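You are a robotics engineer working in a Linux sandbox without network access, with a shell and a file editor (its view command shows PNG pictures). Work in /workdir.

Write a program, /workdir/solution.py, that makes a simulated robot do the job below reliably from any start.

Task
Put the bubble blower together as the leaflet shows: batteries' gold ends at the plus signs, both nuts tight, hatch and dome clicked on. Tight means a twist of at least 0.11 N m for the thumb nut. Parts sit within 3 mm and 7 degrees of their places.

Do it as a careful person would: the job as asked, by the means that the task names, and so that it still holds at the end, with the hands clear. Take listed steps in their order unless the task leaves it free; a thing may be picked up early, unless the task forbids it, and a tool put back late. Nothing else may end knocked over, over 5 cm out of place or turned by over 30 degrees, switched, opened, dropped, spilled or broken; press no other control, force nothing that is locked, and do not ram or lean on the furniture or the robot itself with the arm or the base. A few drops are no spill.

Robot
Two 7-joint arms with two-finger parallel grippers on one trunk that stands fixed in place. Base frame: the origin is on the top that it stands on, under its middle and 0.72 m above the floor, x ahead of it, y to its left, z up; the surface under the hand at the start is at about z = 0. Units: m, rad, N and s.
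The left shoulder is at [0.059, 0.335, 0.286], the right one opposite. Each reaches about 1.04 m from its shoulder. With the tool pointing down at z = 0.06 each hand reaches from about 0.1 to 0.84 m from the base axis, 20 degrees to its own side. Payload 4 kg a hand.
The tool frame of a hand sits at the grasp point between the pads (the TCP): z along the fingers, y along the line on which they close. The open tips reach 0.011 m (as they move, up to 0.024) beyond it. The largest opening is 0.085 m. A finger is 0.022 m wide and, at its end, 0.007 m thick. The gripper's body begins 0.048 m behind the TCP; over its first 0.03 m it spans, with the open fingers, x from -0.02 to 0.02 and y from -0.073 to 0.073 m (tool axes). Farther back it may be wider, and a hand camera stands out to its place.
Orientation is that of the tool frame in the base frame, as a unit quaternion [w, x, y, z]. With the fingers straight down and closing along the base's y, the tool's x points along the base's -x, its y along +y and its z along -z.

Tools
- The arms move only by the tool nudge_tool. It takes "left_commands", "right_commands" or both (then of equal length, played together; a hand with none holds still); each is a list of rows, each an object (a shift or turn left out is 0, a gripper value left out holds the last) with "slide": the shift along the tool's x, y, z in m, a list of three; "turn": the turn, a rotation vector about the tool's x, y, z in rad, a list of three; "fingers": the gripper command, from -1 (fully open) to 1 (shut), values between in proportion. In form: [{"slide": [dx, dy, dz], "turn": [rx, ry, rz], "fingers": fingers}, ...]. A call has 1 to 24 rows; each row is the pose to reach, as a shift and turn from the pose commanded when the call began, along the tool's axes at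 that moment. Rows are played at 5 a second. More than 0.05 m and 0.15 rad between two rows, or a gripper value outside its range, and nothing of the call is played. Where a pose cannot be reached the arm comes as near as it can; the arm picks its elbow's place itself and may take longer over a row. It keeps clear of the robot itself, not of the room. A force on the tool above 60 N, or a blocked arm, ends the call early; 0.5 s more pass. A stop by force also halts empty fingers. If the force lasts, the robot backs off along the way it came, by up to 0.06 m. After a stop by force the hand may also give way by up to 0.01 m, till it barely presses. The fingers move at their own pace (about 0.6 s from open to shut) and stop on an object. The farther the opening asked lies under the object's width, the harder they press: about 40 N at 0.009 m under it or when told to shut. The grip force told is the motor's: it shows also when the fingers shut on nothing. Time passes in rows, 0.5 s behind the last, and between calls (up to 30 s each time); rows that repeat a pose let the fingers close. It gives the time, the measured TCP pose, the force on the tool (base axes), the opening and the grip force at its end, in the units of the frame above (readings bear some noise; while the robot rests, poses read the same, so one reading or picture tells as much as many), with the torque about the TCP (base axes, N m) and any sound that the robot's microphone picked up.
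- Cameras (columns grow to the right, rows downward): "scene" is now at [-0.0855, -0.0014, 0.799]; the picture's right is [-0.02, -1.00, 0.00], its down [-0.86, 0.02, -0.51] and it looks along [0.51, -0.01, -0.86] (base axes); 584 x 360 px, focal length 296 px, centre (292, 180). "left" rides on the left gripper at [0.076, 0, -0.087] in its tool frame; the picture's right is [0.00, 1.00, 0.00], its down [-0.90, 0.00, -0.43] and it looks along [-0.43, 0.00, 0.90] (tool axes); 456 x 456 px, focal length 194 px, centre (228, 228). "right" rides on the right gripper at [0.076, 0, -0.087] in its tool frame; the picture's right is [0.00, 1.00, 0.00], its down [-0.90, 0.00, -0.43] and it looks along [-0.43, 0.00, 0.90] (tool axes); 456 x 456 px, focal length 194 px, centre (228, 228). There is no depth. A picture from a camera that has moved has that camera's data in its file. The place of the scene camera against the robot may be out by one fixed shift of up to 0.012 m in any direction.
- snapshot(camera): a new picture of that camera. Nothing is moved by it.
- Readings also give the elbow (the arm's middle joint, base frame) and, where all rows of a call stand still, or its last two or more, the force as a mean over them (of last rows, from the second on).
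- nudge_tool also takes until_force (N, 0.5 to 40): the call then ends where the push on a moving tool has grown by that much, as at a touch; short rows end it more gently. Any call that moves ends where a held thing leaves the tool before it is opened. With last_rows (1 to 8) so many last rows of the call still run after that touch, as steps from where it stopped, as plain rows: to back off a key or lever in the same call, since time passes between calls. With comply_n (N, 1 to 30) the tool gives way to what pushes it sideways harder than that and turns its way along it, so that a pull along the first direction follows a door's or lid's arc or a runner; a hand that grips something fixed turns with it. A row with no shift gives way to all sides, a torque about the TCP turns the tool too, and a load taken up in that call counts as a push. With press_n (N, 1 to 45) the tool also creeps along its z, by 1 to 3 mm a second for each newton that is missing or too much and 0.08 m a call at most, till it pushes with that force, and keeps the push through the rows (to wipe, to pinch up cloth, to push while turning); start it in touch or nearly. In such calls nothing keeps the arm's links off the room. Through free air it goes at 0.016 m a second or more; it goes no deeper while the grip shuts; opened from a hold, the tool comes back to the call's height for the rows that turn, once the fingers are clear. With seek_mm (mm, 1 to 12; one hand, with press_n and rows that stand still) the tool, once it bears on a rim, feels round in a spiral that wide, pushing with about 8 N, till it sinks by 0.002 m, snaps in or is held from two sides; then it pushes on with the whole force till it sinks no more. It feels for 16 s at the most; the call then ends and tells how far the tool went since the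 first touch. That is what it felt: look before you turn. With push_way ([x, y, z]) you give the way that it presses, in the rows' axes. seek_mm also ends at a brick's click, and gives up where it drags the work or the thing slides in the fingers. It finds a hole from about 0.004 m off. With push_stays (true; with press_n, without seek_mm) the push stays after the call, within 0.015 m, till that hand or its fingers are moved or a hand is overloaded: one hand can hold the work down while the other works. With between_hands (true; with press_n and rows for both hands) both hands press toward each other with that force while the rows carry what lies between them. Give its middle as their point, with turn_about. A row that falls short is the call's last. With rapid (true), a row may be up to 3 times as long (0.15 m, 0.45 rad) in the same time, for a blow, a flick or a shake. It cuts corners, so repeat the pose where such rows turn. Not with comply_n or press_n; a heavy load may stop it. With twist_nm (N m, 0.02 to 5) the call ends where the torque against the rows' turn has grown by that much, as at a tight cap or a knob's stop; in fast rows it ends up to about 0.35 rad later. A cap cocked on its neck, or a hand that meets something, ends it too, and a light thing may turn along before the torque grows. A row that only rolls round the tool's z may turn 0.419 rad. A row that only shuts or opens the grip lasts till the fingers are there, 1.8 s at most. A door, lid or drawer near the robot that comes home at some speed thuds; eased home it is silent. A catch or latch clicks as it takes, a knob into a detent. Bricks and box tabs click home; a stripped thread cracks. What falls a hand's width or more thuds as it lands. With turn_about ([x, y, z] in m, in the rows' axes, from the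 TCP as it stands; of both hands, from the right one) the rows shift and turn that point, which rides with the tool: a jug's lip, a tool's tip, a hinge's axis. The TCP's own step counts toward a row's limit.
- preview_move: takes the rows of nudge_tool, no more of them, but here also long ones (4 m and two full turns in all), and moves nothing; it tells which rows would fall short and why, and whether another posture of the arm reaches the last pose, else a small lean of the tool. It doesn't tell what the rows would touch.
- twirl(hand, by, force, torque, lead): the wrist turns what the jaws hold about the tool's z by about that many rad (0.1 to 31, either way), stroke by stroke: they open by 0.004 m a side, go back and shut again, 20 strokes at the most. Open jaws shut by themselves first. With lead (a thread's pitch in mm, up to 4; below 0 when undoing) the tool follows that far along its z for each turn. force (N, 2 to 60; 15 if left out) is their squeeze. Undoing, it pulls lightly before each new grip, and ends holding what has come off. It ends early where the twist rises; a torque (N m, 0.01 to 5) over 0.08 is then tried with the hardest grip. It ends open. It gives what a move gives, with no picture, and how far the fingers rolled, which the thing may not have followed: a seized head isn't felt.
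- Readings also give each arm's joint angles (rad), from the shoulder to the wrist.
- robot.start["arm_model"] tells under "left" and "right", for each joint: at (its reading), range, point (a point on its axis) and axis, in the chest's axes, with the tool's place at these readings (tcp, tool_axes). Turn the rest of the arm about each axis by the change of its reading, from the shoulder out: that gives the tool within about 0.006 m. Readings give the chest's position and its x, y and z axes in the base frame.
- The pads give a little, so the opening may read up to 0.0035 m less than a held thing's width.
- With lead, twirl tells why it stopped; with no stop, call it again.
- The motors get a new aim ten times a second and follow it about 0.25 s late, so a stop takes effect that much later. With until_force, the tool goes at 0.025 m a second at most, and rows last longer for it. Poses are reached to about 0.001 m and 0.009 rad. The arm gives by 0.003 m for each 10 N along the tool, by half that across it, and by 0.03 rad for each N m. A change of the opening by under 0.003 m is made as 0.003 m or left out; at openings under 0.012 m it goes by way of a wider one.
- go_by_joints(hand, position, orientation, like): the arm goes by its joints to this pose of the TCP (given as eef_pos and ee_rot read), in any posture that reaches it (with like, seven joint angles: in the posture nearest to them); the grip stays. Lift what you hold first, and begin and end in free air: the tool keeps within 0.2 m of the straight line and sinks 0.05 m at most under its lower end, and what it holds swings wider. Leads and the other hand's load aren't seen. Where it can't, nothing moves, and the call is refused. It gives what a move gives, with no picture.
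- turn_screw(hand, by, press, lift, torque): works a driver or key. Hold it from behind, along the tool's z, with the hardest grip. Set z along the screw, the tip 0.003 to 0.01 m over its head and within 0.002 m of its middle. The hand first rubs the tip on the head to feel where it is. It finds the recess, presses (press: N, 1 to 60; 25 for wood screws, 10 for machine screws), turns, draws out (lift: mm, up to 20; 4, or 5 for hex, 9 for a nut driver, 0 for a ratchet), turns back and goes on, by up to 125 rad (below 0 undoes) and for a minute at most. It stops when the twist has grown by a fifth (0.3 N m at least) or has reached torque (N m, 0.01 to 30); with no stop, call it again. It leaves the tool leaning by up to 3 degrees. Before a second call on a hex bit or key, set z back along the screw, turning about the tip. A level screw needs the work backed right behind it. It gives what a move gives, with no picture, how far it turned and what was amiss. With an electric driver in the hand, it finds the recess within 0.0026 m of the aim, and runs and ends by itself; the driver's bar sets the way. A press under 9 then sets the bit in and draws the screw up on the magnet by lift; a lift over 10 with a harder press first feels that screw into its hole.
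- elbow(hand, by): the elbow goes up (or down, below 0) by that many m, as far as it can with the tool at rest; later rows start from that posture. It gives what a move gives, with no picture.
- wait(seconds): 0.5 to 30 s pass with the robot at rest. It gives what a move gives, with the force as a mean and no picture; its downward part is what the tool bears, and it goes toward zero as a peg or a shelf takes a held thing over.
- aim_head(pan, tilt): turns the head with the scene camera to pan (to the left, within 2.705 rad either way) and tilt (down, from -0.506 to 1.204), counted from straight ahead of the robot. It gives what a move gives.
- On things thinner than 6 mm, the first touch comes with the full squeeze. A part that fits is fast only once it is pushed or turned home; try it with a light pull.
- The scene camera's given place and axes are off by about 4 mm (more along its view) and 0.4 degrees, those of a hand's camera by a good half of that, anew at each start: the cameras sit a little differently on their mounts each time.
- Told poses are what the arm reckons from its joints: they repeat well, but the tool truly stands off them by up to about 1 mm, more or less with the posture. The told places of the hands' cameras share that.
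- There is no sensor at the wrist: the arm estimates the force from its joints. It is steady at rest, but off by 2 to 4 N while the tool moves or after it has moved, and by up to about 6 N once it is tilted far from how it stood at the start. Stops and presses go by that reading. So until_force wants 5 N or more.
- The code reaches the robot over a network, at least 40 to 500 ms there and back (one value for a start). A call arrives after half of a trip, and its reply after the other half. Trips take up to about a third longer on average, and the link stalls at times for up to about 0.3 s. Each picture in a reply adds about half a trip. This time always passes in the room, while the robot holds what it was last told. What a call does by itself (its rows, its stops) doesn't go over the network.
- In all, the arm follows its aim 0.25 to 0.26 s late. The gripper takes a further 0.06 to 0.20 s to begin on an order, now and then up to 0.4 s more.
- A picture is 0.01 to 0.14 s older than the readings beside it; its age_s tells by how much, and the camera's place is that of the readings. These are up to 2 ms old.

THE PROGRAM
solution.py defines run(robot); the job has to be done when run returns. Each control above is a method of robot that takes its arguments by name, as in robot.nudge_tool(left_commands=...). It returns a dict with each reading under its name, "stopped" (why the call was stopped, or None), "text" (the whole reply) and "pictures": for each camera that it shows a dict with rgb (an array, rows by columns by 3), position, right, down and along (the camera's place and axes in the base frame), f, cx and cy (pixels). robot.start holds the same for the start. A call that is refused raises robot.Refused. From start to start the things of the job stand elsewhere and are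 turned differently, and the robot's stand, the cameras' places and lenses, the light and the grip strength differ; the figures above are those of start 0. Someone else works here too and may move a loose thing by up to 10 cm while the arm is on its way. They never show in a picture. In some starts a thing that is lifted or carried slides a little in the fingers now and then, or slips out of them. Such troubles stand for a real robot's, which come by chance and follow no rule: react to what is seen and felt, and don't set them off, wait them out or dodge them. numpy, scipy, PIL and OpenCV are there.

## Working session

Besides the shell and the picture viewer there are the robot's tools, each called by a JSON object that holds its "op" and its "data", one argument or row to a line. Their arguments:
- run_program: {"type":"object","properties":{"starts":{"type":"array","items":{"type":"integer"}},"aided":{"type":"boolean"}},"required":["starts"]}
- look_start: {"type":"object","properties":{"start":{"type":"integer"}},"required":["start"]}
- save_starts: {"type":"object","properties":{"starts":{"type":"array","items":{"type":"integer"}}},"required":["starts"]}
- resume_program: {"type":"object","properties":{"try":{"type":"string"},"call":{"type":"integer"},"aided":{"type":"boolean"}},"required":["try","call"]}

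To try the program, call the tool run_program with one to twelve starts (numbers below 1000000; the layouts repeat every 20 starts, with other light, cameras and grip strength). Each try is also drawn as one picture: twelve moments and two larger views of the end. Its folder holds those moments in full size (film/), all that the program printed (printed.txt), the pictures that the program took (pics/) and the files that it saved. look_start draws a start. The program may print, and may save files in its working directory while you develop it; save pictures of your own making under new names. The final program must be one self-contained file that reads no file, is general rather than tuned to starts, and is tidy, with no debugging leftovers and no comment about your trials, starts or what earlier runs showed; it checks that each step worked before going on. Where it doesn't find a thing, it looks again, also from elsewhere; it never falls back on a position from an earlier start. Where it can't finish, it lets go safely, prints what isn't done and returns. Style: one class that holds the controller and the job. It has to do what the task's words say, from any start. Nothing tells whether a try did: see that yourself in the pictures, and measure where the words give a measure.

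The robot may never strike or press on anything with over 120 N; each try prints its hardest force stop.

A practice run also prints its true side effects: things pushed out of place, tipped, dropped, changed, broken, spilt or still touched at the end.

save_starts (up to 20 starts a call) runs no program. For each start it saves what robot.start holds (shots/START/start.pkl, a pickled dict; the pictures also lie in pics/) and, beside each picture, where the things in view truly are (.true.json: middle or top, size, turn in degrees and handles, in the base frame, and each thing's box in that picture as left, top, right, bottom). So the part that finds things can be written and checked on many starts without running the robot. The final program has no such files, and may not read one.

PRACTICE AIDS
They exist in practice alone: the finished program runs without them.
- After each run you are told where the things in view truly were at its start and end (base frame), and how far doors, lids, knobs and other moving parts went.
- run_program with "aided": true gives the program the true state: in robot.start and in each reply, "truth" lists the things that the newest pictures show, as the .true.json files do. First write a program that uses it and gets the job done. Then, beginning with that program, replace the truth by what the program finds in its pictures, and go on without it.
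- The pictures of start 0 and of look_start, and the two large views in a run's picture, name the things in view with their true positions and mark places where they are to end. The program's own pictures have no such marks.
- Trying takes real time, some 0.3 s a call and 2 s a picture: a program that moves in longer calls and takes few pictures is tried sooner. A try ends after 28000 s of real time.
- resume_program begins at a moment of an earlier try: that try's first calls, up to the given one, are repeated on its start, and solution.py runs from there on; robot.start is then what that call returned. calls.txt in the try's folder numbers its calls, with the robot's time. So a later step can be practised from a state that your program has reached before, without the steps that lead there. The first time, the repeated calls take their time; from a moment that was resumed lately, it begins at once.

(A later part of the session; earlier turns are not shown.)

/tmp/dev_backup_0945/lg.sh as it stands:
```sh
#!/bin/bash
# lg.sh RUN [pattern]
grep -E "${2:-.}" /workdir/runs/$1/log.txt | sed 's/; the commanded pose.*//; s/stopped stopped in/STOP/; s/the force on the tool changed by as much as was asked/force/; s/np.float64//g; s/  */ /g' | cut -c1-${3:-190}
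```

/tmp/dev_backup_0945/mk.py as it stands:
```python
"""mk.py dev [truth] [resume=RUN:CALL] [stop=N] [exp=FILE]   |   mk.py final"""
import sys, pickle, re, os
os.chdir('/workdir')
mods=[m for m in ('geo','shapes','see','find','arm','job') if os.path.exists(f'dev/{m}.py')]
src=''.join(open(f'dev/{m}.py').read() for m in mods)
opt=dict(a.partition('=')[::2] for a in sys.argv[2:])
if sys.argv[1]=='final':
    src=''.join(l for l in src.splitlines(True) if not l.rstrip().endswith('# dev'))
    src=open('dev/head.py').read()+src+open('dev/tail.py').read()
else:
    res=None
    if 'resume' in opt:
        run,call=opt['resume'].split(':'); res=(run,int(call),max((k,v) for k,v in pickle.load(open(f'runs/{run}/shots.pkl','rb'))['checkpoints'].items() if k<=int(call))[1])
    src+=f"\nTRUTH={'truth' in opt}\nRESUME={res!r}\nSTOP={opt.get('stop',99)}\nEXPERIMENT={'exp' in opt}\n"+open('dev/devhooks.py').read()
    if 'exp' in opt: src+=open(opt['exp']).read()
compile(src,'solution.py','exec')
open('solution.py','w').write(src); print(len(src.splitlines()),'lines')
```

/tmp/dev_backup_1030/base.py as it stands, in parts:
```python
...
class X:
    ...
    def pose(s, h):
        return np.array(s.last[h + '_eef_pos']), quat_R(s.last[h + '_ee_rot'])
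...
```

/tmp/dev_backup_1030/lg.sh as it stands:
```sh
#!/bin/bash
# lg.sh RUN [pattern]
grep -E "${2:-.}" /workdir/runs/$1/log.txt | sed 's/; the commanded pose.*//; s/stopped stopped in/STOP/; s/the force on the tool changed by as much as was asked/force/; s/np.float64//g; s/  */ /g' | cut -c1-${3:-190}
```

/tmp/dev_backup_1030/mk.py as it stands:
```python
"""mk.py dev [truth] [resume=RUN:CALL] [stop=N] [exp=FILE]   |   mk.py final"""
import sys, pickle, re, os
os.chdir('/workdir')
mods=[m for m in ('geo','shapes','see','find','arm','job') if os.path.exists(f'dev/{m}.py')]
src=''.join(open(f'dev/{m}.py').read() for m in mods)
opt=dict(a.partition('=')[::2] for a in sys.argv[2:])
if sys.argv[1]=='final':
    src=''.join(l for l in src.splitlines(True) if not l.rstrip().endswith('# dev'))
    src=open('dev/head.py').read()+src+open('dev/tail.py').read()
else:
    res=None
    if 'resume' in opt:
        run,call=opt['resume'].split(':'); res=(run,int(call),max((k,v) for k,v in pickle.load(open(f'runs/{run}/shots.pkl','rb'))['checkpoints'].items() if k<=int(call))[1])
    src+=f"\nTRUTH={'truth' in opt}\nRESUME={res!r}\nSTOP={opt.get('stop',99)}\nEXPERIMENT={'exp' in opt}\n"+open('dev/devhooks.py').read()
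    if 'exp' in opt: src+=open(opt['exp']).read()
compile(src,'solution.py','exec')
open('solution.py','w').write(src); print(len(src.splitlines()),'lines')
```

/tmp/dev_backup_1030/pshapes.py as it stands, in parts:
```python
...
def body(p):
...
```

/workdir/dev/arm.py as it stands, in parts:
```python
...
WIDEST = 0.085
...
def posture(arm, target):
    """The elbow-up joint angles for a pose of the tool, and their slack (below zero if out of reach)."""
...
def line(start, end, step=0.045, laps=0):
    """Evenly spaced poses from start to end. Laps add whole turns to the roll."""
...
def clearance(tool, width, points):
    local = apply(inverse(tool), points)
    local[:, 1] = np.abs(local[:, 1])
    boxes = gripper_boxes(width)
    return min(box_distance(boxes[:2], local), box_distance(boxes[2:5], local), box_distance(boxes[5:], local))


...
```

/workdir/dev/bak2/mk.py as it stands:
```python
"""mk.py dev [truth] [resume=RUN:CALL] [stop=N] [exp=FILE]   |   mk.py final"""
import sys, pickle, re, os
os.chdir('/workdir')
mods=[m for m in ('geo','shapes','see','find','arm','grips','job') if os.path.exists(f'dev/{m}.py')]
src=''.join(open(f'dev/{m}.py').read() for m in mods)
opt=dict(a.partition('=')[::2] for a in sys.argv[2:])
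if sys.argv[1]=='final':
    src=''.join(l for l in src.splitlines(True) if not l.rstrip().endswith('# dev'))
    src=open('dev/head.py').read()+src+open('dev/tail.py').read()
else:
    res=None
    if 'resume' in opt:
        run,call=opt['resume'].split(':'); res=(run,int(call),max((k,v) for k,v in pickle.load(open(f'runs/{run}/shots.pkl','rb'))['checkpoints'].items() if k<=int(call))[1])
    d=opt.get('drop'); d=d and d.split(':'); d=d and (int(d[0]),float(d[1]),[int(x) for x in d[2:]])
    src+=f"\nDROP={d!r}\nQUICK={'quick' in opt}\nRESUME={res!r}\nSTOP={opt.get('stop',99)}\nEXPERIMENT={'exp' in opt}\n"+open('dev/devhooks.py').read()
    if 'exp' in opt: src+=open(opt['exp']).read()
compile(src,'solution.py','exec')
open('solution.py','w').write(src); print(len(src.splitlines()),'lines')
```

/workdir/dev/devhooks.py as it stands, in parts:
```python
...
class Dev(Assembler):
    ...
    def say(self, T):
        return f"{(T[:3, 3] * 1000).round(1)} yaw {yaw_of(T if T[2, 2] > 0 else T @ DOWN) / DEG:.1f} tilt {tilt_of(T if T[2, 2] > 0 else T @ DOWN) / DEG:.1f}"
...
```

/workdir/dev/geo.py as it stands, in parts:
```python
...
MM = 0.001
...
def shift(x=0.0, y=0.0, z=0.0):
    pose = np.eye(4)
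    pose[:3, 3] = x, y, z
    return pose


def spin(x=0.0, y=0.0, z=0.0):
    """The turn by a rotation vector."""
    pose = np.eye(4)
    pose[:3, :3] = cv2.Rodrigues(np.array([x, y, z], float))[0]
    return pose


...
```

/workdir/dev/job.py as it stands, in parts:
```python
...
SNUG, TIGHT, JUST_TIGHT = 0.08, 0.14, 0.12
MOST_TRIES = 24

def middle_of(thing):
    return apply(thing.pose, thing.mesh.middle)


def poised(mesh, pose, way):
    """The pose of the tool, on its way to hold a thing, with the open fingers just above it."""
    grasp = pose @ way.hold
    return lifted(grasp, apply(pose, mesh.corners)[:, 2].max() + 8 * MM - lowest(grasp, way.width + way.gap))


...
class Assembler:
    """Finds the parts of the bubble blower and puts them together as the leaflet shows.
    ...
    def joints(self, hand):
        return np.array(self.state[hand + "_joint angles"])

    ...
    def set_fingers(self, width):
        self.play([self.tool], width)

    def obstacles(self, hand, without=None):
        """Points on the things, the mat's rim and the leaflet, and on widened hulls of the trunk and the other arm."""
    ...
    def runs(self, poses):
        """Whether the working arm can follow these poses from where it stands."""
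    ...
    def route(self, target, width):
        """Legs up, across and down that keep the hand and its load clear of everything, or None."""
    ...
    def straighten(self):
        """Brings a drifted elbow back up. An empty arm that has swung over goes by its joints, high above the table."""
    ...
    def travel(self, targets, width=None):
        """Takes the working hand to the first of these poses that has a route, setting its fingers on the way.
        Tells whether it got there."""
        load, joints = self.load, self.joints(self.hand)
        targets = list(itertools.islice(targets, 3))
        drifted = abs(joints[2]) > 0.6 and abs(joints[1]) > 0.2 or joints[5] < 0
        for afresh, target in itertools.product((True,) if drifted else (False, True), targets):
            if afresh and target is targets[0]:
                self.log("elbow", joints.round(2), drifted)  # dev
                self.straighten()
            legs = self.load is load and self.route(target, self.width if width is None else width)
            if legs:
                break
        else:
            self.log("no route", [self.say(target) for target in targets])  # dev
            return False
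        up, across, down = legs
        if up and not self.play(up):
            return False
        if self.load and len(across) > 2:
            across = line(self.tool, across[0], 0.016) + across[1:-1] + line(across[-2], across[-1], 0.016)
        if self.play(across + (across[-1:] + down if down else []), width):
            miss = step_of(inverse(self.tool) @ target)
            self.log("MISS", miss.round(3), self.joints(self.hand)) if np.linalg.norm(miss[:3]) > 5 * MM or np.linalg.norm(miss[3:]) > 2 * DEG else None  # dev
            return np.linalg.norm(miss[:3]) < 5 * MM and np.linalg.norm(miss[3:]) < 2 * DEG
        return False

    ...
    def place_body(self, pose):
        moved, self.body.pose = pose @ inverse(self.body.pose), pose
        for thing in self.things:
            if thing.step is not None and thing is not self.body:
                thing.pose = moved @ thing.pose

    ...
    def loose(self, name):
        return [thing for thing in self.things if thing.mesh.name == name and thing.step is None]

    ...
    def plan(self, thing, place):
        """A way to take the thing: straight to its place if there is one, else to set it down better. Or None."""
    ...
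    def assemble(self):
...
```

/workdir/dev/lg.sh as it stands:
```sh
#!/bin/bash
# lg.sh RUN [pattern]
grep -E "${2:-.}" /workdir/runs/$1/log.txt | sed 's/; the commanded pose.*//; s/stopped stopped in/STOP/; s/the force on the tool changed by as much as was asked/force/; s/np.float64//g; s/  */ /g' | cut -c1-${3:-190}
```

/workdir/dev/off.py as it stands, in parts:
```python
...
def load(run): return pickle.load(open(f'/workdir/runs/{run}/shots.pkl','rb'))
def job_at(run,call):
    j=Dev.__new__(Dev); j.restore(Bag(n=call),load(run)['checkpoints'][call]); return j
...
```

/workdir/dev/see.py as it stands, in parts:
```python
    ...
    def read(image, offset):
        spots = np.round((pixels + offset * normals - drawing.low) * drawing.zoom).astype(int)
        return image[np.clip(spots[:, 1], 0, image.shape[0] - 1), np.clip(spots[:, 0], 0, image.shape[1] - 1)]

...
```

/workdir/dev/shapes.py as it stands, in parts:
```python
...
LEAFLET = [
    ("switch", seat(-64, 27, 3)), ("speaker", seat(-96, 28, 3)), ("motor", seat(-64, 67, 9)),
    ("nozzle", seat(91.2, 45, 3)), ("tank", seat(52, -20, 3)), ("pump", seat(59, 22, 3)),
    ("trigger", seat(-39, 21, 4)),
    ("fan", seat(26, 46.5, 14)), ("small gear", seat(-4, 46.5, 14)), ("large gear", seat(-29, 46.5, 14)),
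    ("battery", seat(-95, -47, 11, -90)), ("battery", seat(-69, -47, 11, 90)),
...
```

View /tmp/ps.png

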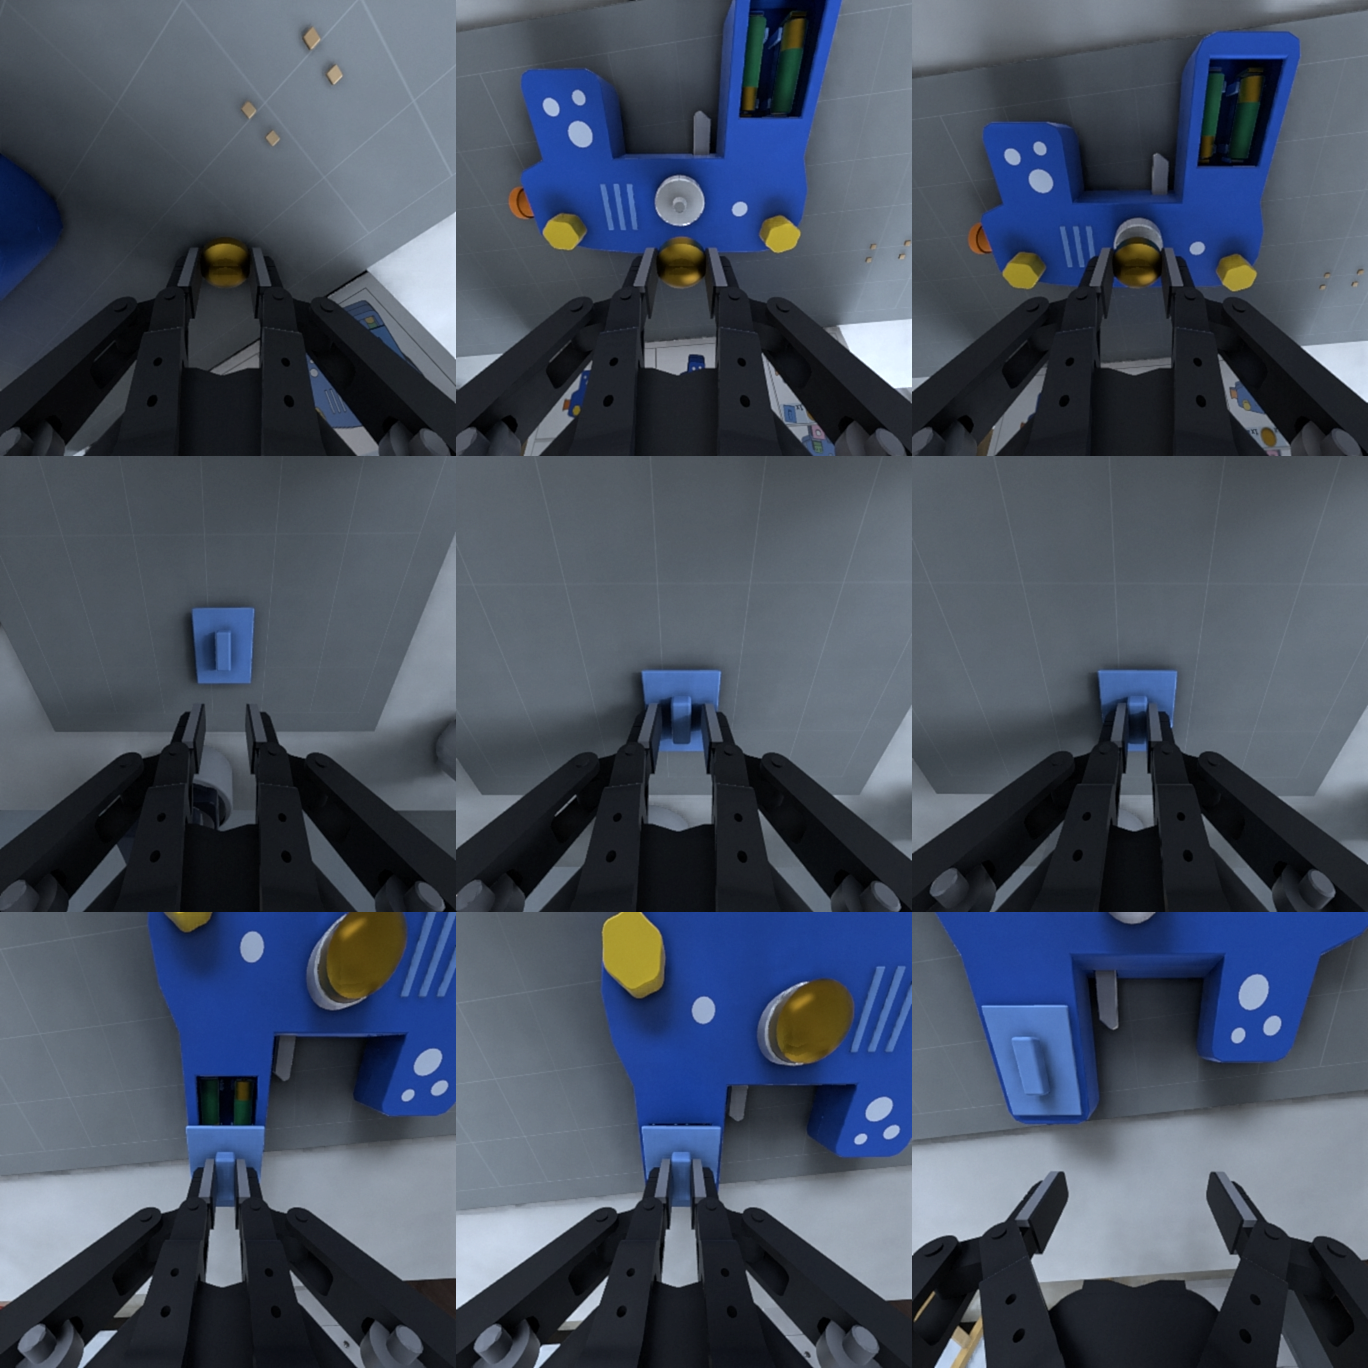

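```bash
cd /workdir; cat > /tmp/r437.py <<'EOF'
exec(open('/workdir/dev/off.py').read())
D=load('046_start437'); print(sorted(D['checkpoints'])[:12])
for call in (31,38,53):
    j=job_at('046_start437',call)
    th=j.loose('switch')[0]; way=j.plan(th,LEAFLET[0][1]); g=th.pose@way.hold
    print(call,j.say(th.pose),j.say(g),way.hand,'tool',j.say(j.tool),j.joints('right').round(2))
    pts=j.obstacles('right',th); op=way.width+way.gap; above=poised(th.mesh,th.pose,way)
    print(' clear grasp',clearance(g,op,pts),'above',clearance(above,op,pts))
    for far in (0.06,0.03,0):
        lo=shift(*(far*np.cross(g[:3,1],[0,0,1])+[0,0,0.05]))@g
        print('  ',far,j.say(lo),'posture',round(posture(j.arms['right'],lo)[1],2),posture(j.arms['right'],lo)[0].round(2),'clear',round(clearance(lo,op,pts),4),'open',round(clearance(lo,WIDEST,pts),4),'runs',j.runs(line(j.tool,lo)),'route',j.route(lo,op) is not None)
EOF
python /tmp/r437.py; sed -n 50,158p dev/arm.py
```

```text
[31, 38, 39, 46, 53, 54, 61, 62, 69, 70, 78, 91]

def follow(arm, joints, target, rounds=12):
    """The nearest joint angles that bring the tool to the target, and whether they do."""
    for _ in range(rounds):
        pose, points, axes = forward(arm, joints)
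        error = np.r_[target[:3, 3] - pose[:3, 3], 0.3 * cv2.Rodrigues(target[:3, :3] @ pose[:3, :3].T)[0].ravel()]
        if np.linalg.norm(error) < MM:
            return joints, True
        jacobian = np.vstack([np.cross(axes, pose[:3, 3] - points).T, 0.3 * axes.T])
        step = jacobian.T @ np.linalg.solve(jacobian @ jacobian.T + 2e-4 * np.eye(6), error)
        joints = joints + step * min(1, 0.5 / np.abs(step).max())
    return joints, False


def slack(arm, joints):
    """How far (rad) the joints are from their limits, elbow and wrist from straight, and the links from things."""
    points = forward(arm, joints)[1]
    links = np.linspace(points[[1, 3]], points[[3, 5]], 7).reshape(-1, 3)
    room = min(np.linalg.norm(links[:, None] - LEAFLET_POINTS[::3], axis=2).min(), links[:, 2].min())
    return min(*(joints - arm.limits[:, 0]), *(arm.limits[:, 1] - joints), joints[3] - 0.2, joints[5] - 0.08,
               10 * (room - 0.09))


def posture(arm, target):
    """The elbow-up joint angles for a pose of the tool, and their slack (below zero if out of reach)."""
    wrist = apply(target @ inverse(arm.tool), arm.points[5]) - arm.points[1]
    if np.linalg.norm(wrist) > np.linalg.norm(np.diff(arm.points[[1, 3, 5]], axis=0), axis=1).sum():
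        return arm.rest, -1.0
    joints = np.array([0, 0.5, 0, 1.6, 0, 1.0, 0])
    joints[0] = math.atan2(wrist[1], wrist[0]) * arm.axes[0, 2]
    pose, _, axes = forward(arm, joints)
    joints[6] = swing_and_roll(pose, target)[1] * np.sign(axes[6] @ pose[:3, 2])
    joints, reached = follow(arm, joints, target)
    joints[6] = wrap(joints[6])
    return joints, slack(arm, joints) if reached else -1.0


def swing_and_roll(start, end):
    """The turn from one pose to another, as a swing of the tool's z and a roll about it."""
    axis = np.cross(start[:3, 2], end[:3, 2])
    swing = unit(axis) * math.atan2(np.linalg.norm(axis), start[:3, 2] @ end[:3, 2])
    return swing, yaw_of(inverse(spin(*swing) @ start) @ end)


def line(start, end, step=0.045, laps=0):
    """Evenly spaced poses from start to end. Laps add whole turns to the roll."""
    swing, roll = swing_and_roll(start, end)
    roll += 2 * math.pi * laps
    way = end[:3, 3] - start[:3, 3]
    count = math.ceil(max(np.linalg.norm(way) / step, math.hypot(np.linalg.norm(swing), roll) / 0.135, 1))
    poses = []
    for share in np.arange(1, count + 1) / count:
        poses.append(spin(*(share * swing)) @ start @ spin(z=share * roll))
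        poses[-1][:3, 3] = start[:3, 3] + share * way
    return poses


def tip_of(width):
    """How far the fingertips reach beyond the TCP at an opening."""
    return math.sqrt(0.0575 ** 2 - (width / 2 - 0.0057) ** 2) - 0.033


def gripper_boxes(width):
    """Boxes (low and high corner, tool's frame) round one half of the hand; the other half mirrors them."""
    half, tip = width / 2 / MM, tip_of(width) / MM
    return MM * np.array([
        [(-11, half, tip - 38), (11, half + 8, tip)], [(-7.5, half, tip - 38), (7.5, half + 13.5, tip - 6)],
        [(-15, half - 1, tip - 60), (15, half + 18, tip - 36)], [(-15, half, -50), (15, half + 36, tip - 42)],
        [(-20, 0, -100), (20, 73, -48)], [(-54, 0, -125), (40, 40, -82)], [(40, 0, -130), (102, 18, -82)],
        [(-46, 0, -172), (88, 52, -125)], [(-48, 0, -360), (48, 48, -172)]])


def box_distance(boxes, points):
    """The least distance from the points to the boxes (0.03 at most), below zero if one lies inside."""
    near = points[((points > boxes[:, 0].min(0) - 0.03) & (points < boxes[:, 1].max(0) + 0.03)).all(1), None]
    beyond = np.maximum(boxes[:, 0] - near, near - boxes[:, 1])
    return (np.linalg.norm(np.maximum(beyond, 0), axis=2) + np.minimum(beyond.max(2), 0)).min(initial=0.03)


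def clearance(tool, width, points):
    local = apply(inverse(tool), points)
    local[:, 1] = np.abs(local[:, 1])
    boxes = gripper_boxes(width)
    return min(box_distance(boxes[:2], local), box_distance(boxes[2:5], local), box_distance(boxes[5:], local))


def lowest(tool, width):
    """The height of the hand's lowest point."""
    boxes = gripper_boxes(width)
    up = tool[2, :3] * [1, -np.sign(tool[2, 1]), 1]
    return tool[2, 3] + (boxes * up).min(1).sum(1).min()


def above_ground(tool, width):
    """Whether the fingers, and with more to spare the rest of the hand, are clear of the mat and the table."""
    boxes = gripper_boxes(width)
    corners = np.stack([boxes[:, ends, range(3)] for ends in itertools.product((0, 1), repeat=3)], 1)
    corners = apply(tool, np.hstack([corners, corners * [1, -1, 1]]))
    heights = (corners[..., 2] - MAT_TOP * inside(MAT, corners, -1.5 * MM)).min(1)
    return heights[:2].min() > 1.4 * MM and heights[2:].min() > 5 * MM


def tube(start, end, radius):
    """Points on a cylinder round a line."""
    length = np.linalg.norm(end - start)
    axes = np.linalg.svd((end - start)[None])[2]
    middles = np.linspace(start, end, 2 + int(length / 0.025))
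    return (middles[:, None] + ring(radius, 14) @ axes[1:]).reshape(-1, 3)
Traceback (most recent call last):
  File "/tmp/r437.py", line 5, in <module>
    th=j.loose('switch')[0]; way=j.plan(th,LEAFLET[0][1]); g=th.pose@way.hold
       ~~~~~~~~~~~~~~~~~^^^
IndexError: list index out of range
```

```bash
cd /workdir; sed -i 's/for call in (31,38,53)/for call in (38,53,61)/' /tmp/r437.py; python /tmp/r437.py; sed -n 15,30p dev/arm.py; cat dev/grips.py
```

```text
[31, 38, 39, 46, 53, 54, 61, 62, 69, 70, 78, 91]
38 [ 89.1 208.1   0. ] yaw -2.7 tilt 0.0 [100.2 207.5  28.6] yaw 177.3 tilt 15.0 right tool [111.3 184.2  95.6] yaw -129.9 tilt 0.3 [ 1.1   0.82 -0.64  1.53  0.55  0.98 -1.03]
 clear grasp 0.0070845700652488325 above 0.0074524865033344795
   0.06 [ 40.3 210.4  78.6] yaw 177.3 tilt 15.0 posture 0.81 [ 1.38  0.8  -0.13  1.48 -0.22  0.89 -1.38] clear -0.0173 open -0.0173 runs True route False
   0.03 [ 70.2 208.9  78.6] yaw 177.3 tilt 15.0 posture 0.83 [ 1.33  0.81 -0.13  1.47 -0.22  0.91 -1.33] clear -0.0123 open -0.0123 runs True route False
   0 [100.2 207.5  78.6] yaw 177.3 tilt 15.0 posture 0.86 [ 1.28  0.81 -0.12  1.45 -0.21  0.94 -1.28] clear 0.0078 open 0.002 runs True route False
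53 [ 89.1 208.4   0. ] yaw 177.6 tilt 0.0 [ 96.7 208.1  29.6] yaw 177.6 tilt 30.0 right tool [112.3 185.2  94. ] yaw -130.0 tilt 0.2 [ 1.08  0.84 -0.69  1.53  0.6   1.   -1.06]
 clear grasp 0.00701604994377551 above 0.0070314151309389524
   0.06 [ 36.8 210.6  79.6] yaw 177.6 tilt 30.0 posture 0.88 [ 1.2   0.88 -0.23  1.45 -0.41  0.96 -1.14] clear -0.0102 open -0.0102 runs True route False
   0.03 [ 66.7 209.3  79.6] yaw 177.6 tilt 30.0 posture 0.93 [ 1.15  0.89 -0.22  1.42 -0.4   1.01 -1.1 ] clear -0.0038 open -0.0052 runs True route False
   0 [ 96.7 208.1  79.6] yaw 177.6 tilt 30.0 posture 0.97 [ 1.11  0.9  -0.21  1.39 -0.39  1.05 -1.07] clear 0.0075 open 0.0015 runs True route False
61 [ 89.1 208.4   0. ] yaw -2.6 tilt 0.0 [101.3 207.9  31.6] yaw 177.4 tilt 30.0 right tool [ 93.9 156.1  95.1] yaw -160.1 tilt 0.1 [ 1.39  0.66 -0.17  1.66  0.14  0.82 -1.27]
 clear grasp 0.008638031720277047 above 0.008347795567499759
   0.06 [ 41.4 210.7  81.6] yaw 177.4 tilt 30.0 posture 0.89 [ 1.19  0.88 -0.23  1.45 -0.41  0.97 -1.14] clear -0.0127 open -0.0127 runs True route False
   0.03 [ 71.3 209.3  81.6] yaw 177.4 tilt 30.0 posture 0.93 [ 1.14  0.89 -0.22  1.42 -0.4   1.01 -1.1 ] clear -0.0006 open -0.0078 runs True route False
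   0 [101.3 207.9  81.6] yaw 177.4 tilt 30.0 posture 0.98 [ 1.1   0.9  -0.21  1.38 -0.39  1.06 -1.07] clear 0.0088 open 0.0015 runs True route False

def upright(yaw, tilt=0.0):
    """The tool pointing down with its camera looking along yaw, and leaning that way by tilt."""
    return spin(z=yaw) @ spin(y=-tilt) @ DOWN


def viewpoint(point, distance, yaw, tilt):
    """The tool's pose that puts a point in the free upper part of its camera's picture."""
    pose = upright(yaw, tilt)
    return shift(*(point - apply(pose @ EYE, distance * unit(np.array([0, -0.35, 1]))))) @ pose


def lifted(tool, by):
    """The tool raised in the plane of its pads."""
    way = [0, 0, 1] - tool[2, 1] * tool[:3, 1]
    return shift(*(by * way / way[2])) @ tool


# ---------------------------------------------------------------- ways of holding a part

LEANS = np.arange(-60, 46, 3) * DEG


def holds(mesh, tilt):
    """Poses of the tool in a part's frame that grip it for putting in, leaning about the line of closing."""
    for way in mesh.grips:
        for yaw, height in itertools.product(way.yaws, way.heights):
            corner = -np.sign(tilt) * min(1, abs(tilt) / 0.5) * 7 * MM
            pose = upright(yaw, tilt) @ shift(x=corner, z=4 * MM - tip_of(way.width))
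            pose = shift(way.x, way.y, height - lowest(pose, way.width)) @ pose
            yield Bag(hold=pose, width=way.width, centre=np.array([way.x, way.y, height]),
                      cost=abs(tilt) / (12 * DEG) + 0.15 * (height - way.heights[0]) / MM)


def askew(mesh, downs):
    """How far from upright the mesh is (rad) with each of these directions of its own pointing down."""
    if mesh.rolls == 0:
        return np.arcsin(np.minimum(1, np.abs(downs[..., 0])))
    return np.arccos(np.clip(-downs[..., 2] if mesh.rolls == 1 else np.abs(downs[..., 2]), -1, 1))


def releases(mesh, turn, places, width):
    """For a tool with this turn and each of these places on a part: the lean at which to set the part down,
    how askew it then lies, and the cost, which grows with that and with how far it has to tip and drop."""
    downs = np.column_stack([np.sin(LEANS), 0 * LEANS, np.cos(LEANS)]) @ turn.T
    nearness = downs @ mesh.rests.T
    left = askew(mesh, mesh.rests[nearness.argmax(1)])
    reach = np.array([2 * MM - lowest(upright(0, lean), width) for lean in LEANS])
    drops = np.maximum(0, places @ downs.T + reach - (mesh.corners @ downs.T).max(0))
    costs = 20 * left + np.arccos(np.minimum(1, nearness.max(1))) / (7 * DEG) + drops / (1.5 * MM) + (LEANS / 0.55) ** 2
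    return LEANS[costs.argmin(1)], left[costs.argmin(1)], costs.min(1)


def pinches_along(mesh, pose, pinch, turn):
    """The holds with one turn of the tool (the part's frame) whose pads cover enough of a pinch, cheapest first."""
    centre, tip = pinch.patch.mean(0), tip_of(pinch.width)
    patch = (pinch.patch - centre) @ turn
    steps = np.array([(x, 0, z - tip) for x in np.arange(-21, 22, 3) * MM for z in np.arange(-12, 16, 2) * MM])
    under = (np.abs(patch[:, 0] - steps[:, :1]) < 9.5 * MM) & (patch[:, 2] < steps[:, 2:] + tip - 1.5 * MM)
    places, cover = centre + steps @ turn.T, under.sum(1)
    feet = apply(pose, places)[:, 2] + lowest(frame((pose[:3, :3] @ turn).T, (0, 0, 0)), pinch.width)
    usable = (cover >= pinch.least) & (feet > 1.4 * MM)
    places, cover, under = places[usable], cover[usable], under[usable]
    lever = np.linalg.norm(((under @ pinch.patch / cover[:, None] - mesh.middle) @ turn)[:, ::2], axis=1)
    _, left, costs = releases(mesh, turn, places, pinch.width)
    costs += 4 * np.sqrt(pinch.least / cover) + lever / (6 * MM) + np.linalg.norm(steps[usable] + [0, 0, tip], axis=1) / 0.02
    return [Bag(hold=frame(turn.T, places[k]), width=pinch.width, centre=centre, cost=costs[k], askew=left[k])
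            for k in np.argsort(costs)[:30]]


def pinches(mesh, pose):
    """Holds that pick a part up however it lies and set it down more upright, grouped by the turn of the tool."""
    groups = []
    for pinch in mesh.pinches:
        for closing in np.vstack([pinch.ways, -pinch.ways]) @ pose[:3, :3].T:
            down = unit(closing[2] * closing - [0, 0, 1])
            for lean in LEANS[::5] if abs(closing[2]) < 0.6 else []:
                turn = pose[:3, :3].T @ np.column_stack([np.cross(closing, down), closing, down]) @ spin(y=-lean)[:3, :3]
                groups.append(pinches_along(mesh, pose, pinch, turn))
                for way in groups[-1]:
                    way.cost += (lean / 0.55) ** 2 + 6 * abs(closing[2])
    return sorted(filter(None, groups), key=lambda group: group[0].cost)


def nips_along(mesh, turn):
    """The holds with one turn of the tool (the part's frame) on what of the part lies nearest to the hand."""
    x, y, z = (mesh.cloud @ turn).T
    ways = []
    for depth, aside in itertools.product(np.array([12, 9, 6, 4]) * MM, np.array([0, 7, -7]) * MM):
        tips = z.min() + depth
        middle = x[z < tips].mean() + aside
        deep, shallow = [y[(np.abs(x - middle) < 11 * MM) & (z < tips - back)] for back in (0, 2 * MM)]
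        if len(shallow) > 5 and 5 * MM < np.ptp(deep) < min(np.ptp(shallow) + 1.2 * MM, 0.07):
            width, centre = np.ptp(deep), turn @ [middle, (deep.min() + deep.max()) / 2, tips]
            place = centre - tip_of(width) * turn[:, 2]
            _, (left,), (cost,) = releases(mesh, turn, place[None], width)
            ways.append(Bag(hold=frame(turn.T, place), width=width, centre=centre, askew=left,
                            cost=0.3 * cost + 0.04 / depth + abs(aside) / (5 * MM)))
    return sorted(ways, key=lambda way: way.cost)


def nips(mesh, pose):
    """Holds on whatever sticks up of a part that lies where no pinch has room, grouped by the turn of the tool."""
    tools = itertools.starmap(upright, itertools.product(np.arange(0, 360, 15) * DEG, np.array([0, 25, -25]) * DEG))
    groups = [nips_along(mesh, (inverse(pose) @ tool)[:3, :3]) for tool in tools]
    return sorted(filter(None, groups), key=lambda group: group[0].cost)
```

```bash
cd /workdir; python - <<'EOF'
p='/workdir/dev/job.py'
s=open(p).read()
def rep(a,b):
    global s
    assert s.count(a)==1,(s.count(a),a)
    s=s.replace(a,b)
rep('''                self.straighten()
            legs = self.load is load''','''                self.straighten()
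                if width is not None and width < self.width - 5 * MM:
                    self.set_fingers(width)
            legs = self.load is load''')
rep("MOST_TRIES = 24","MOST_TRIES = 32")
open(p,'w').write(s)
EOF
for r in 045_start403 045_start412 045_start411 046_start421 046_start437 046_start422; do echo $r $(dev/lg.sh $r "CHECKPOINT 12" | tr '\n' ' '); done; python dev/mk.py dev resume=046_start420:275 more=1; sed -n 1,3p runs/046_start420/calls.txt; grep -n "^27[4-6]\|^31[0-2]" runs/046_start420/calls.txt | cut -c1-120
```

```text
045_start403 [462|309] CHECKPOINT 12 cover cpu 87 [473|318] CHECKPOINT 12 cover cpu 89
045_start412 [370|267] CHECKPOINT 12 cover cpu 51 [378|276] CHECKPOINT 12 cover cpu 53
045_start411 [522|344] CHECKPOINT 12 cover cpu 70 [532|352] CHECKPOINT 12 cover cpu 71
046_start421 [380|270] CHECKPOINT 12 cover cpu 53 [387|278] CHECKPOINT 12 cover cpu 55
046_start437 [493|345] CHECKPOINT 12 cover cpu 76 [501|353] CHECKPOINT 12 cover cpu 77 [524|365] CHECKPOINT 12 cover cpu 78 [532|372] CHECKPOINT 12 cover cpu 82 [542|380] CHECKPOINT 12 cover cpu 83
046_start422 [475|340] CHECKPOINT 12 cover cpu 64 [483|348] CHECKPOINT 12 cover cpu 66 [524|366] CHECKPOINT 12 cover cpu 70 [533|373] CHECKPOINT 12 cover cpu 74 [544|381] CHECKPOINT 12 cover cpu 75
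2245 lines
1 2.2 s elbow
2 4.1 s nudge_tool
3 5.5 s elbow
274:274 362.5 s nudge_tool
275:275 362.6 s snapshot
276:276 368.2 s nudge_tool
310:310 419.9 s snapshot
311:311 421.9 s nudge_tool
312:312 422.0 s snapshot
```

{"op": "resume_program", "data": {
  "try": "046_start420",
  "call": 275,
  "aided": true
}}

```text
start 420: the program ran to its end; ended at 405 s after 31 calls; force stops 0; side effects: none; picture: runs/047_start420/film.png
truly, at the start (base frame, m): bubble blower body middle [0.576, 0.087, 0.029], turned 63.0 degrees; toy motor middle [0.478, -0.115, 0.014], turned 110.0 degrees; soap pump middle [0.201, 0.012, 0.02], turned -149.0 degrees; toy speaker middle [0.231, 0.184, 0.011], turned 149.0 degrees; soap tank middle [0.348, 0.182, 0.014], turned -130.0 degrees; toy trigger middle [0.135, 0.047, 0.019], turned -38.0 degrees; large gear middle [0.403, 0.073, 0.015], turned 32.0 degrees; small gear middle [0.175, 0.204, 0.009], turned 33.0 degrees; bubble blower cover middle [0.866, 0.098, 0.026], turned 153.0 degrees; fan wheel middle [0.26, 0.014, 0.015], turned 17.0 degrees; bubble nozzle middle [0.09, -0.099, 0.02], turned -24.0 degrees; battery middle [0.84, -0.086, 0.013], turned 180.0 degrees; toy switch middle [0.081, 0.09, 0.019], turned 156.0 degrees; battery middle [0.755, -0.086, 0.013], turned 180.0 degrees; thumb nut middle [0.403, -0.123, 0.014], turned -29.0 degrees; thumb nut middle [0.287, -0.119, 0.014], turned -48.0 degrees
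truly, at the end (base frame, m): bubble blower body middle [0.577, 0.087, 0.029], turned 63.0 degrees; toy trigger middle [0.558, 0.054, 0.023], turned 63.0 degrees; bubble blower cover middle [0.571, 0.077, 0.042], turned 63.0 degrees; battery middle [0.589, 0.006, 0.025], turned 153.0 degrees; battery middle [0.576, -0.018, 0.025], turned -27.0 degrees; thumb nut middle [0.403, -0.123, 0.014], turned -29.0 degrees; thumb nut middle [0.287, -0.119, 0.014], turned -48.0 degrees; battery hatch middle [0.172, -0.063, 0.016], turned -32.0 degrees; gold dome middle [0.59, -0.161, 0.014], turned -145.0 degrees; work board middle [0.52, -0.03, 0.004], turned 180.0 degrees; bubble blower leaflet middle [0.52, -0.305, 0.133], turned 180.0 degrees
halted sim 405 wall 69 cpu 4
```

```bash
cd /workdir; dev/lg.sh 047_start420 | grep -v -E "offset|confirm " | tail -16; cat > dev/x3.py <<'EOF'

def experiment(job):
    """misplace the believed body once the cover is in hand"""
    plain = job.approach
    def approach(goal):
        if not hasattr(Dev, "fooled"):
            Dev.fooled = True
            c = middle_of(job.body)
            job.place_body(shift(*c) @ shift(-0.07, 0.03) @ spin(z=0.4) @ shift(*-c) @ job.body.pose)
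        return plain(goal)
    Dev.approach, plain = (lambda self, goal: approach(goal)), (lambda goal: Assembler.approach(job, goal))
    job.assemble()
EOF
python dev/mk.py dev resume=046_start420:275 more=1 exp=dev/x3.py
```

```text
[369|283] CHECKPOINT 12 cover cpu 2
[369|283] == cover ('left', 8.3, 'direct', 0.014, '[856.6 63.2 54.6] yaw -26.9 tilt 24.0')
[378|286] elbow [ 0.04 0.48 0.9 1.2 -0.36 1.62 -3.05] True
[384|290] look cover #4/1 [854.7 102.7 6.4] yaw 153.2 tilt 0.2 0.82
[387|293] near cover #5/2 [854.8 103.1 6.4] yaw 153.2 tilt 0.1 0.79
[389|295] held cover #6/1 [855.4 103.4 7. ] yaw 153.4 tilt 0.2 0.79
[389|295] width 0.036 0.036000000000000004 40.8 in hand [ 0.1 0.2 -0.5] yaw 0.0 tilt 0.4
[394|298] load cover #7/1 [470.5 145.6 93.9] yaw 63.3 tilt 0.4 0.79 0.46
[394|298] body body #7/1 [576.5 86.8 6.8] yaw 63.5 tilt 0.1 0.67 [-3.2 -0.2 0.7] yaw 0.2 tilt 0.1
[397|300] load cover #8/1 [576.2 85.6 56.6] yaw 63.3 tilt 0.3 0.79 0.13
[397|300] body body #8/2 [576.6 87.3 7. ] yaw 63.4 tilt 0.1 0.45 [0.5 0.1 0.2] yaw -0.1 tilt 0.0
[400|301] insert [0. 0.] tool [-0.01 0.07 -0.95] [-1.1, 0.8, 0.4]
[402|303] placed cover False [([-13.5, 0.4, 70.0], 0, 0)]
[405|306] body body #10/2 [576.7 87.4 7. ] yaw 63.3 tilt 0.1 0.8 [0.6 0.1 0.2] yaw -0.3 tilt 0.1
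[405|306] verified cover 12 [([-12.6, 0.8, 36.0], 0, 0)]
[405|306] CHECKPOINT 13 nut cpu 4
2257 lines
```

{"op": "resume_program", "data": {
  "try": "046_start420",
  "call": 275,
  "aided": true
}}

```text
start 420: the program ran to its end; ended at 494 s after 92 calls; force stops 0; side effects: none; picture: runs/048_start420/film.png
truly, at the start (base frame, m): bubble blower body middle [0.576, 0.087, 0.029], turned 63.0 degrees; toy motor middle [0.478, -0.115, 0.014], turned 110.0 degrees; soap pump middle [0.201, 0.012, 0.02], turned -149.0 degrees; toy speaker middle [0.231, 0.184, 0.011], turned 149.0 degrees; soap tank middle [0.348, 0.182, 0.014], turned -130.0 degrees; toy trigger middle [0.135, 0.047, 0.019], turned -38.0 degrees; large gear middle [0.403, 0.073, 0.015], turned 32.0 degrees; small gear middle [0.175, 0.204, 0.009], turned 33.0 degrees; bubble blower cover middle [0.866, 0.098, 0.026], turned 153.0 degrees; fan wheel middle [0.26, 0.014, 0.015], turned 17.0 degrees; bubble nozzle middle [0.09, -0.099, 0.02], turned -24.0 degrees; battery middle [0.84, -0.086, 0.013], turned 180.0 degrees; toy switch middle [0.081, 0.09, 0.019], turned 156.0 degrees; battery middle [0.755, -0.086, 0.013], turned 180.0 degrees; thumb nut middle [0.403, -0.123, 0.014], turned -29.0 degrees; thumb nut middle [0.287, -0.119, 0.014], turned -48.0 degrees
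truly, at the end (base frame, m): bubble blower body middle [0.576, 0.087, 0.029], turned 63.0 degrees; toy trigger middle [0.558, 0.054, 0.023], turned 63.0 degrees; bubble blower cover middle [0.571, 0.077, 0.042], turned 63.0 degrees; battery middle [0.589, 0.006, 0.025], turned 153.0 degrees; battery middle [0.576, -0.017, 0.025], turned -27.0 degrees; thumb nut middle [0.403, -0.123, 0.014], turned -29.0 degrees; thumb nut middle [0.287, -0.119, 0.014], turned -48.0 degrees; battery hatch middle [0.172, -0.063, 0.016], turned -32.0 degrees; gold dome middle [0.59, -0.161, 0.014], turned -145.0 degrees; work board middle [0.52, -0.03, 0.004], turned 180.0 degrees; bubble blower leaflet middle [0.52, -0.305, 0.133], turned 180.0 degrees
halted sim 494 wall 203 cpu 15
```

```bash
cd /workdir; dev/lg.sh 048_start420 | grep -v -E "offset|confirm " | tail -32
```

```text
[389|295] held cover #6/1 [855.1 103.7 6.3] yaw 153.4 tilt 0.1 0.81
[389|295] width 0.036 0.036000000000000004 40.8 in hand [0.7 0.2 1. ] yaw -0.5 tilt 0.2
[396|298] load cover #7/1 [387.5 128. 90.3] yaw 86.3 tilt 0.4 0.79 0.3
[396|298] body body #7/1 [509.2 119.1 6.3] yaw 84.6 tilt 0.1 0.2 [-0.6 -1.7 -0. ] yaw -1.6 tilt 0.0
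[396|298] find body ('[550.1 55.1 0.4] yaw 157.8 tilt 3.5', 0.33)
[412|309] find body ('[521.9 60.6 4.1] yaw -175.7 tilt 1.5', 0.21)
[412|309] spot [332.6 30.1 56.2] yaw 85.8 tilt 24.0 -> [294.3 13.5 6. ] yaw -93.7 tilt 0.0
[427|315] CHECKPOINT 12 cover cpu 6
[430|318] elbow [-0.35 0.52 -0.94 2.25 0.39 0.48 0.81] True
[437|325] found cover #15/4 [294.1 13.3 6. ] yaw -94.0 tilt 0.0 0.77 3857 [] None err [-1.1 -0.3 -0.2] true tilt 0 yaw -94.0
[437|325] body body #12/1 [509.2 119.4 5.6] yaw 86.3 tilt 0.1 0.2 [-0.3 -1.6 -0.7] yaw 0.1 tilt 0.1
[437|325] find body ('[550.6 101.3 6.2] yaw 78.5 tilt 1.3', 0.32)
[447|333] find body ('[576.4 87.6 6.9] yaw 63.4 tilt 0.2', 0.62)
[447|333] CHECKPOINT 12 cover cpu 11
[457|341] body body #23/3 [576.3 87.5 6.7] yaw 63.4 tilt 0.1 0.76 [-0.1 0.1 0.7] yaw -0.0 tilt 0.1
[457|341] CHECKPOINT 12 cover cpu 13
[457|341] == cover ('left', 2.0, 'direct', 0.014, '[332.5 31.8 52.2] yaw 86.0 tilt 0.0')
[470|349] mount left 4 [-0.7 0.2 5.8] yaw 0.0 tilt 0.2 0.78
[470|349] cal body #27/4 [576.7 87.7 6.1] yaw 63.4 tilt 0.1
[474|351] look cover #28/1 [294.1 13.3 5.5] yaw -94.1 tilt 0.6 0.81
[478|354] near cover #29/2 [294.4 13.1 5.5] yaw -93.9 tilt 0.4 0.76
[479|356] held cover #30/1 [293.9 13.1 5.5] yaw -93.8 tilt 0.3 0.77
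[479|356] width 0.036 0.036000000000000004 40.9 in hand [ 0. -0.3 0.3] yaw -0.1 tilt 0.4
[485|359] load cover #31/1 [438.3 77. 91.2] yaw 62.9 tilt 0.3 0.8 0.24
[485|359] body body #31/1 [576. 87.8 5.2] yaw 63.5 tilt 0.1 0.74 [-0.2 0.7 -0.9] yaw 0.1 tilt 0.0
[488|361] load cover #32/1 [576.2 89.2 55.7] yaw 63.8 tilt 0.2 0.79 0.12
[488|361] body body #32/2 [576.1 87.9 5.5] yaw 63.5 tilt 0.2 0.53 [ 0.1 -0.1 0.3] yaw 0.0 tilt 0.1
[491|362] insert [0. 0.] tool [ 0.7 -0.56 -1.13] [-1.7, 1.0, 1.7]
[493|364] placed cover False [([-10.9, 1.7, 70.0], 1, 0)]
[494|367] body body #34/2 [576.2 88.4 6.3] yaw 63.5 tilt 0.1 0.8 [0.6 0.1 1.1] yaw -0.0 tilt 0.1
[494|367] verified cover 12 [([-12.2, -0.1, 36.0], 0, 0)]
[494|367] CHECKPOINT 13 nut cpu 15
```

```bash
cd /workdir; python dev/mk.py dev
```

```text
2245 lines
```

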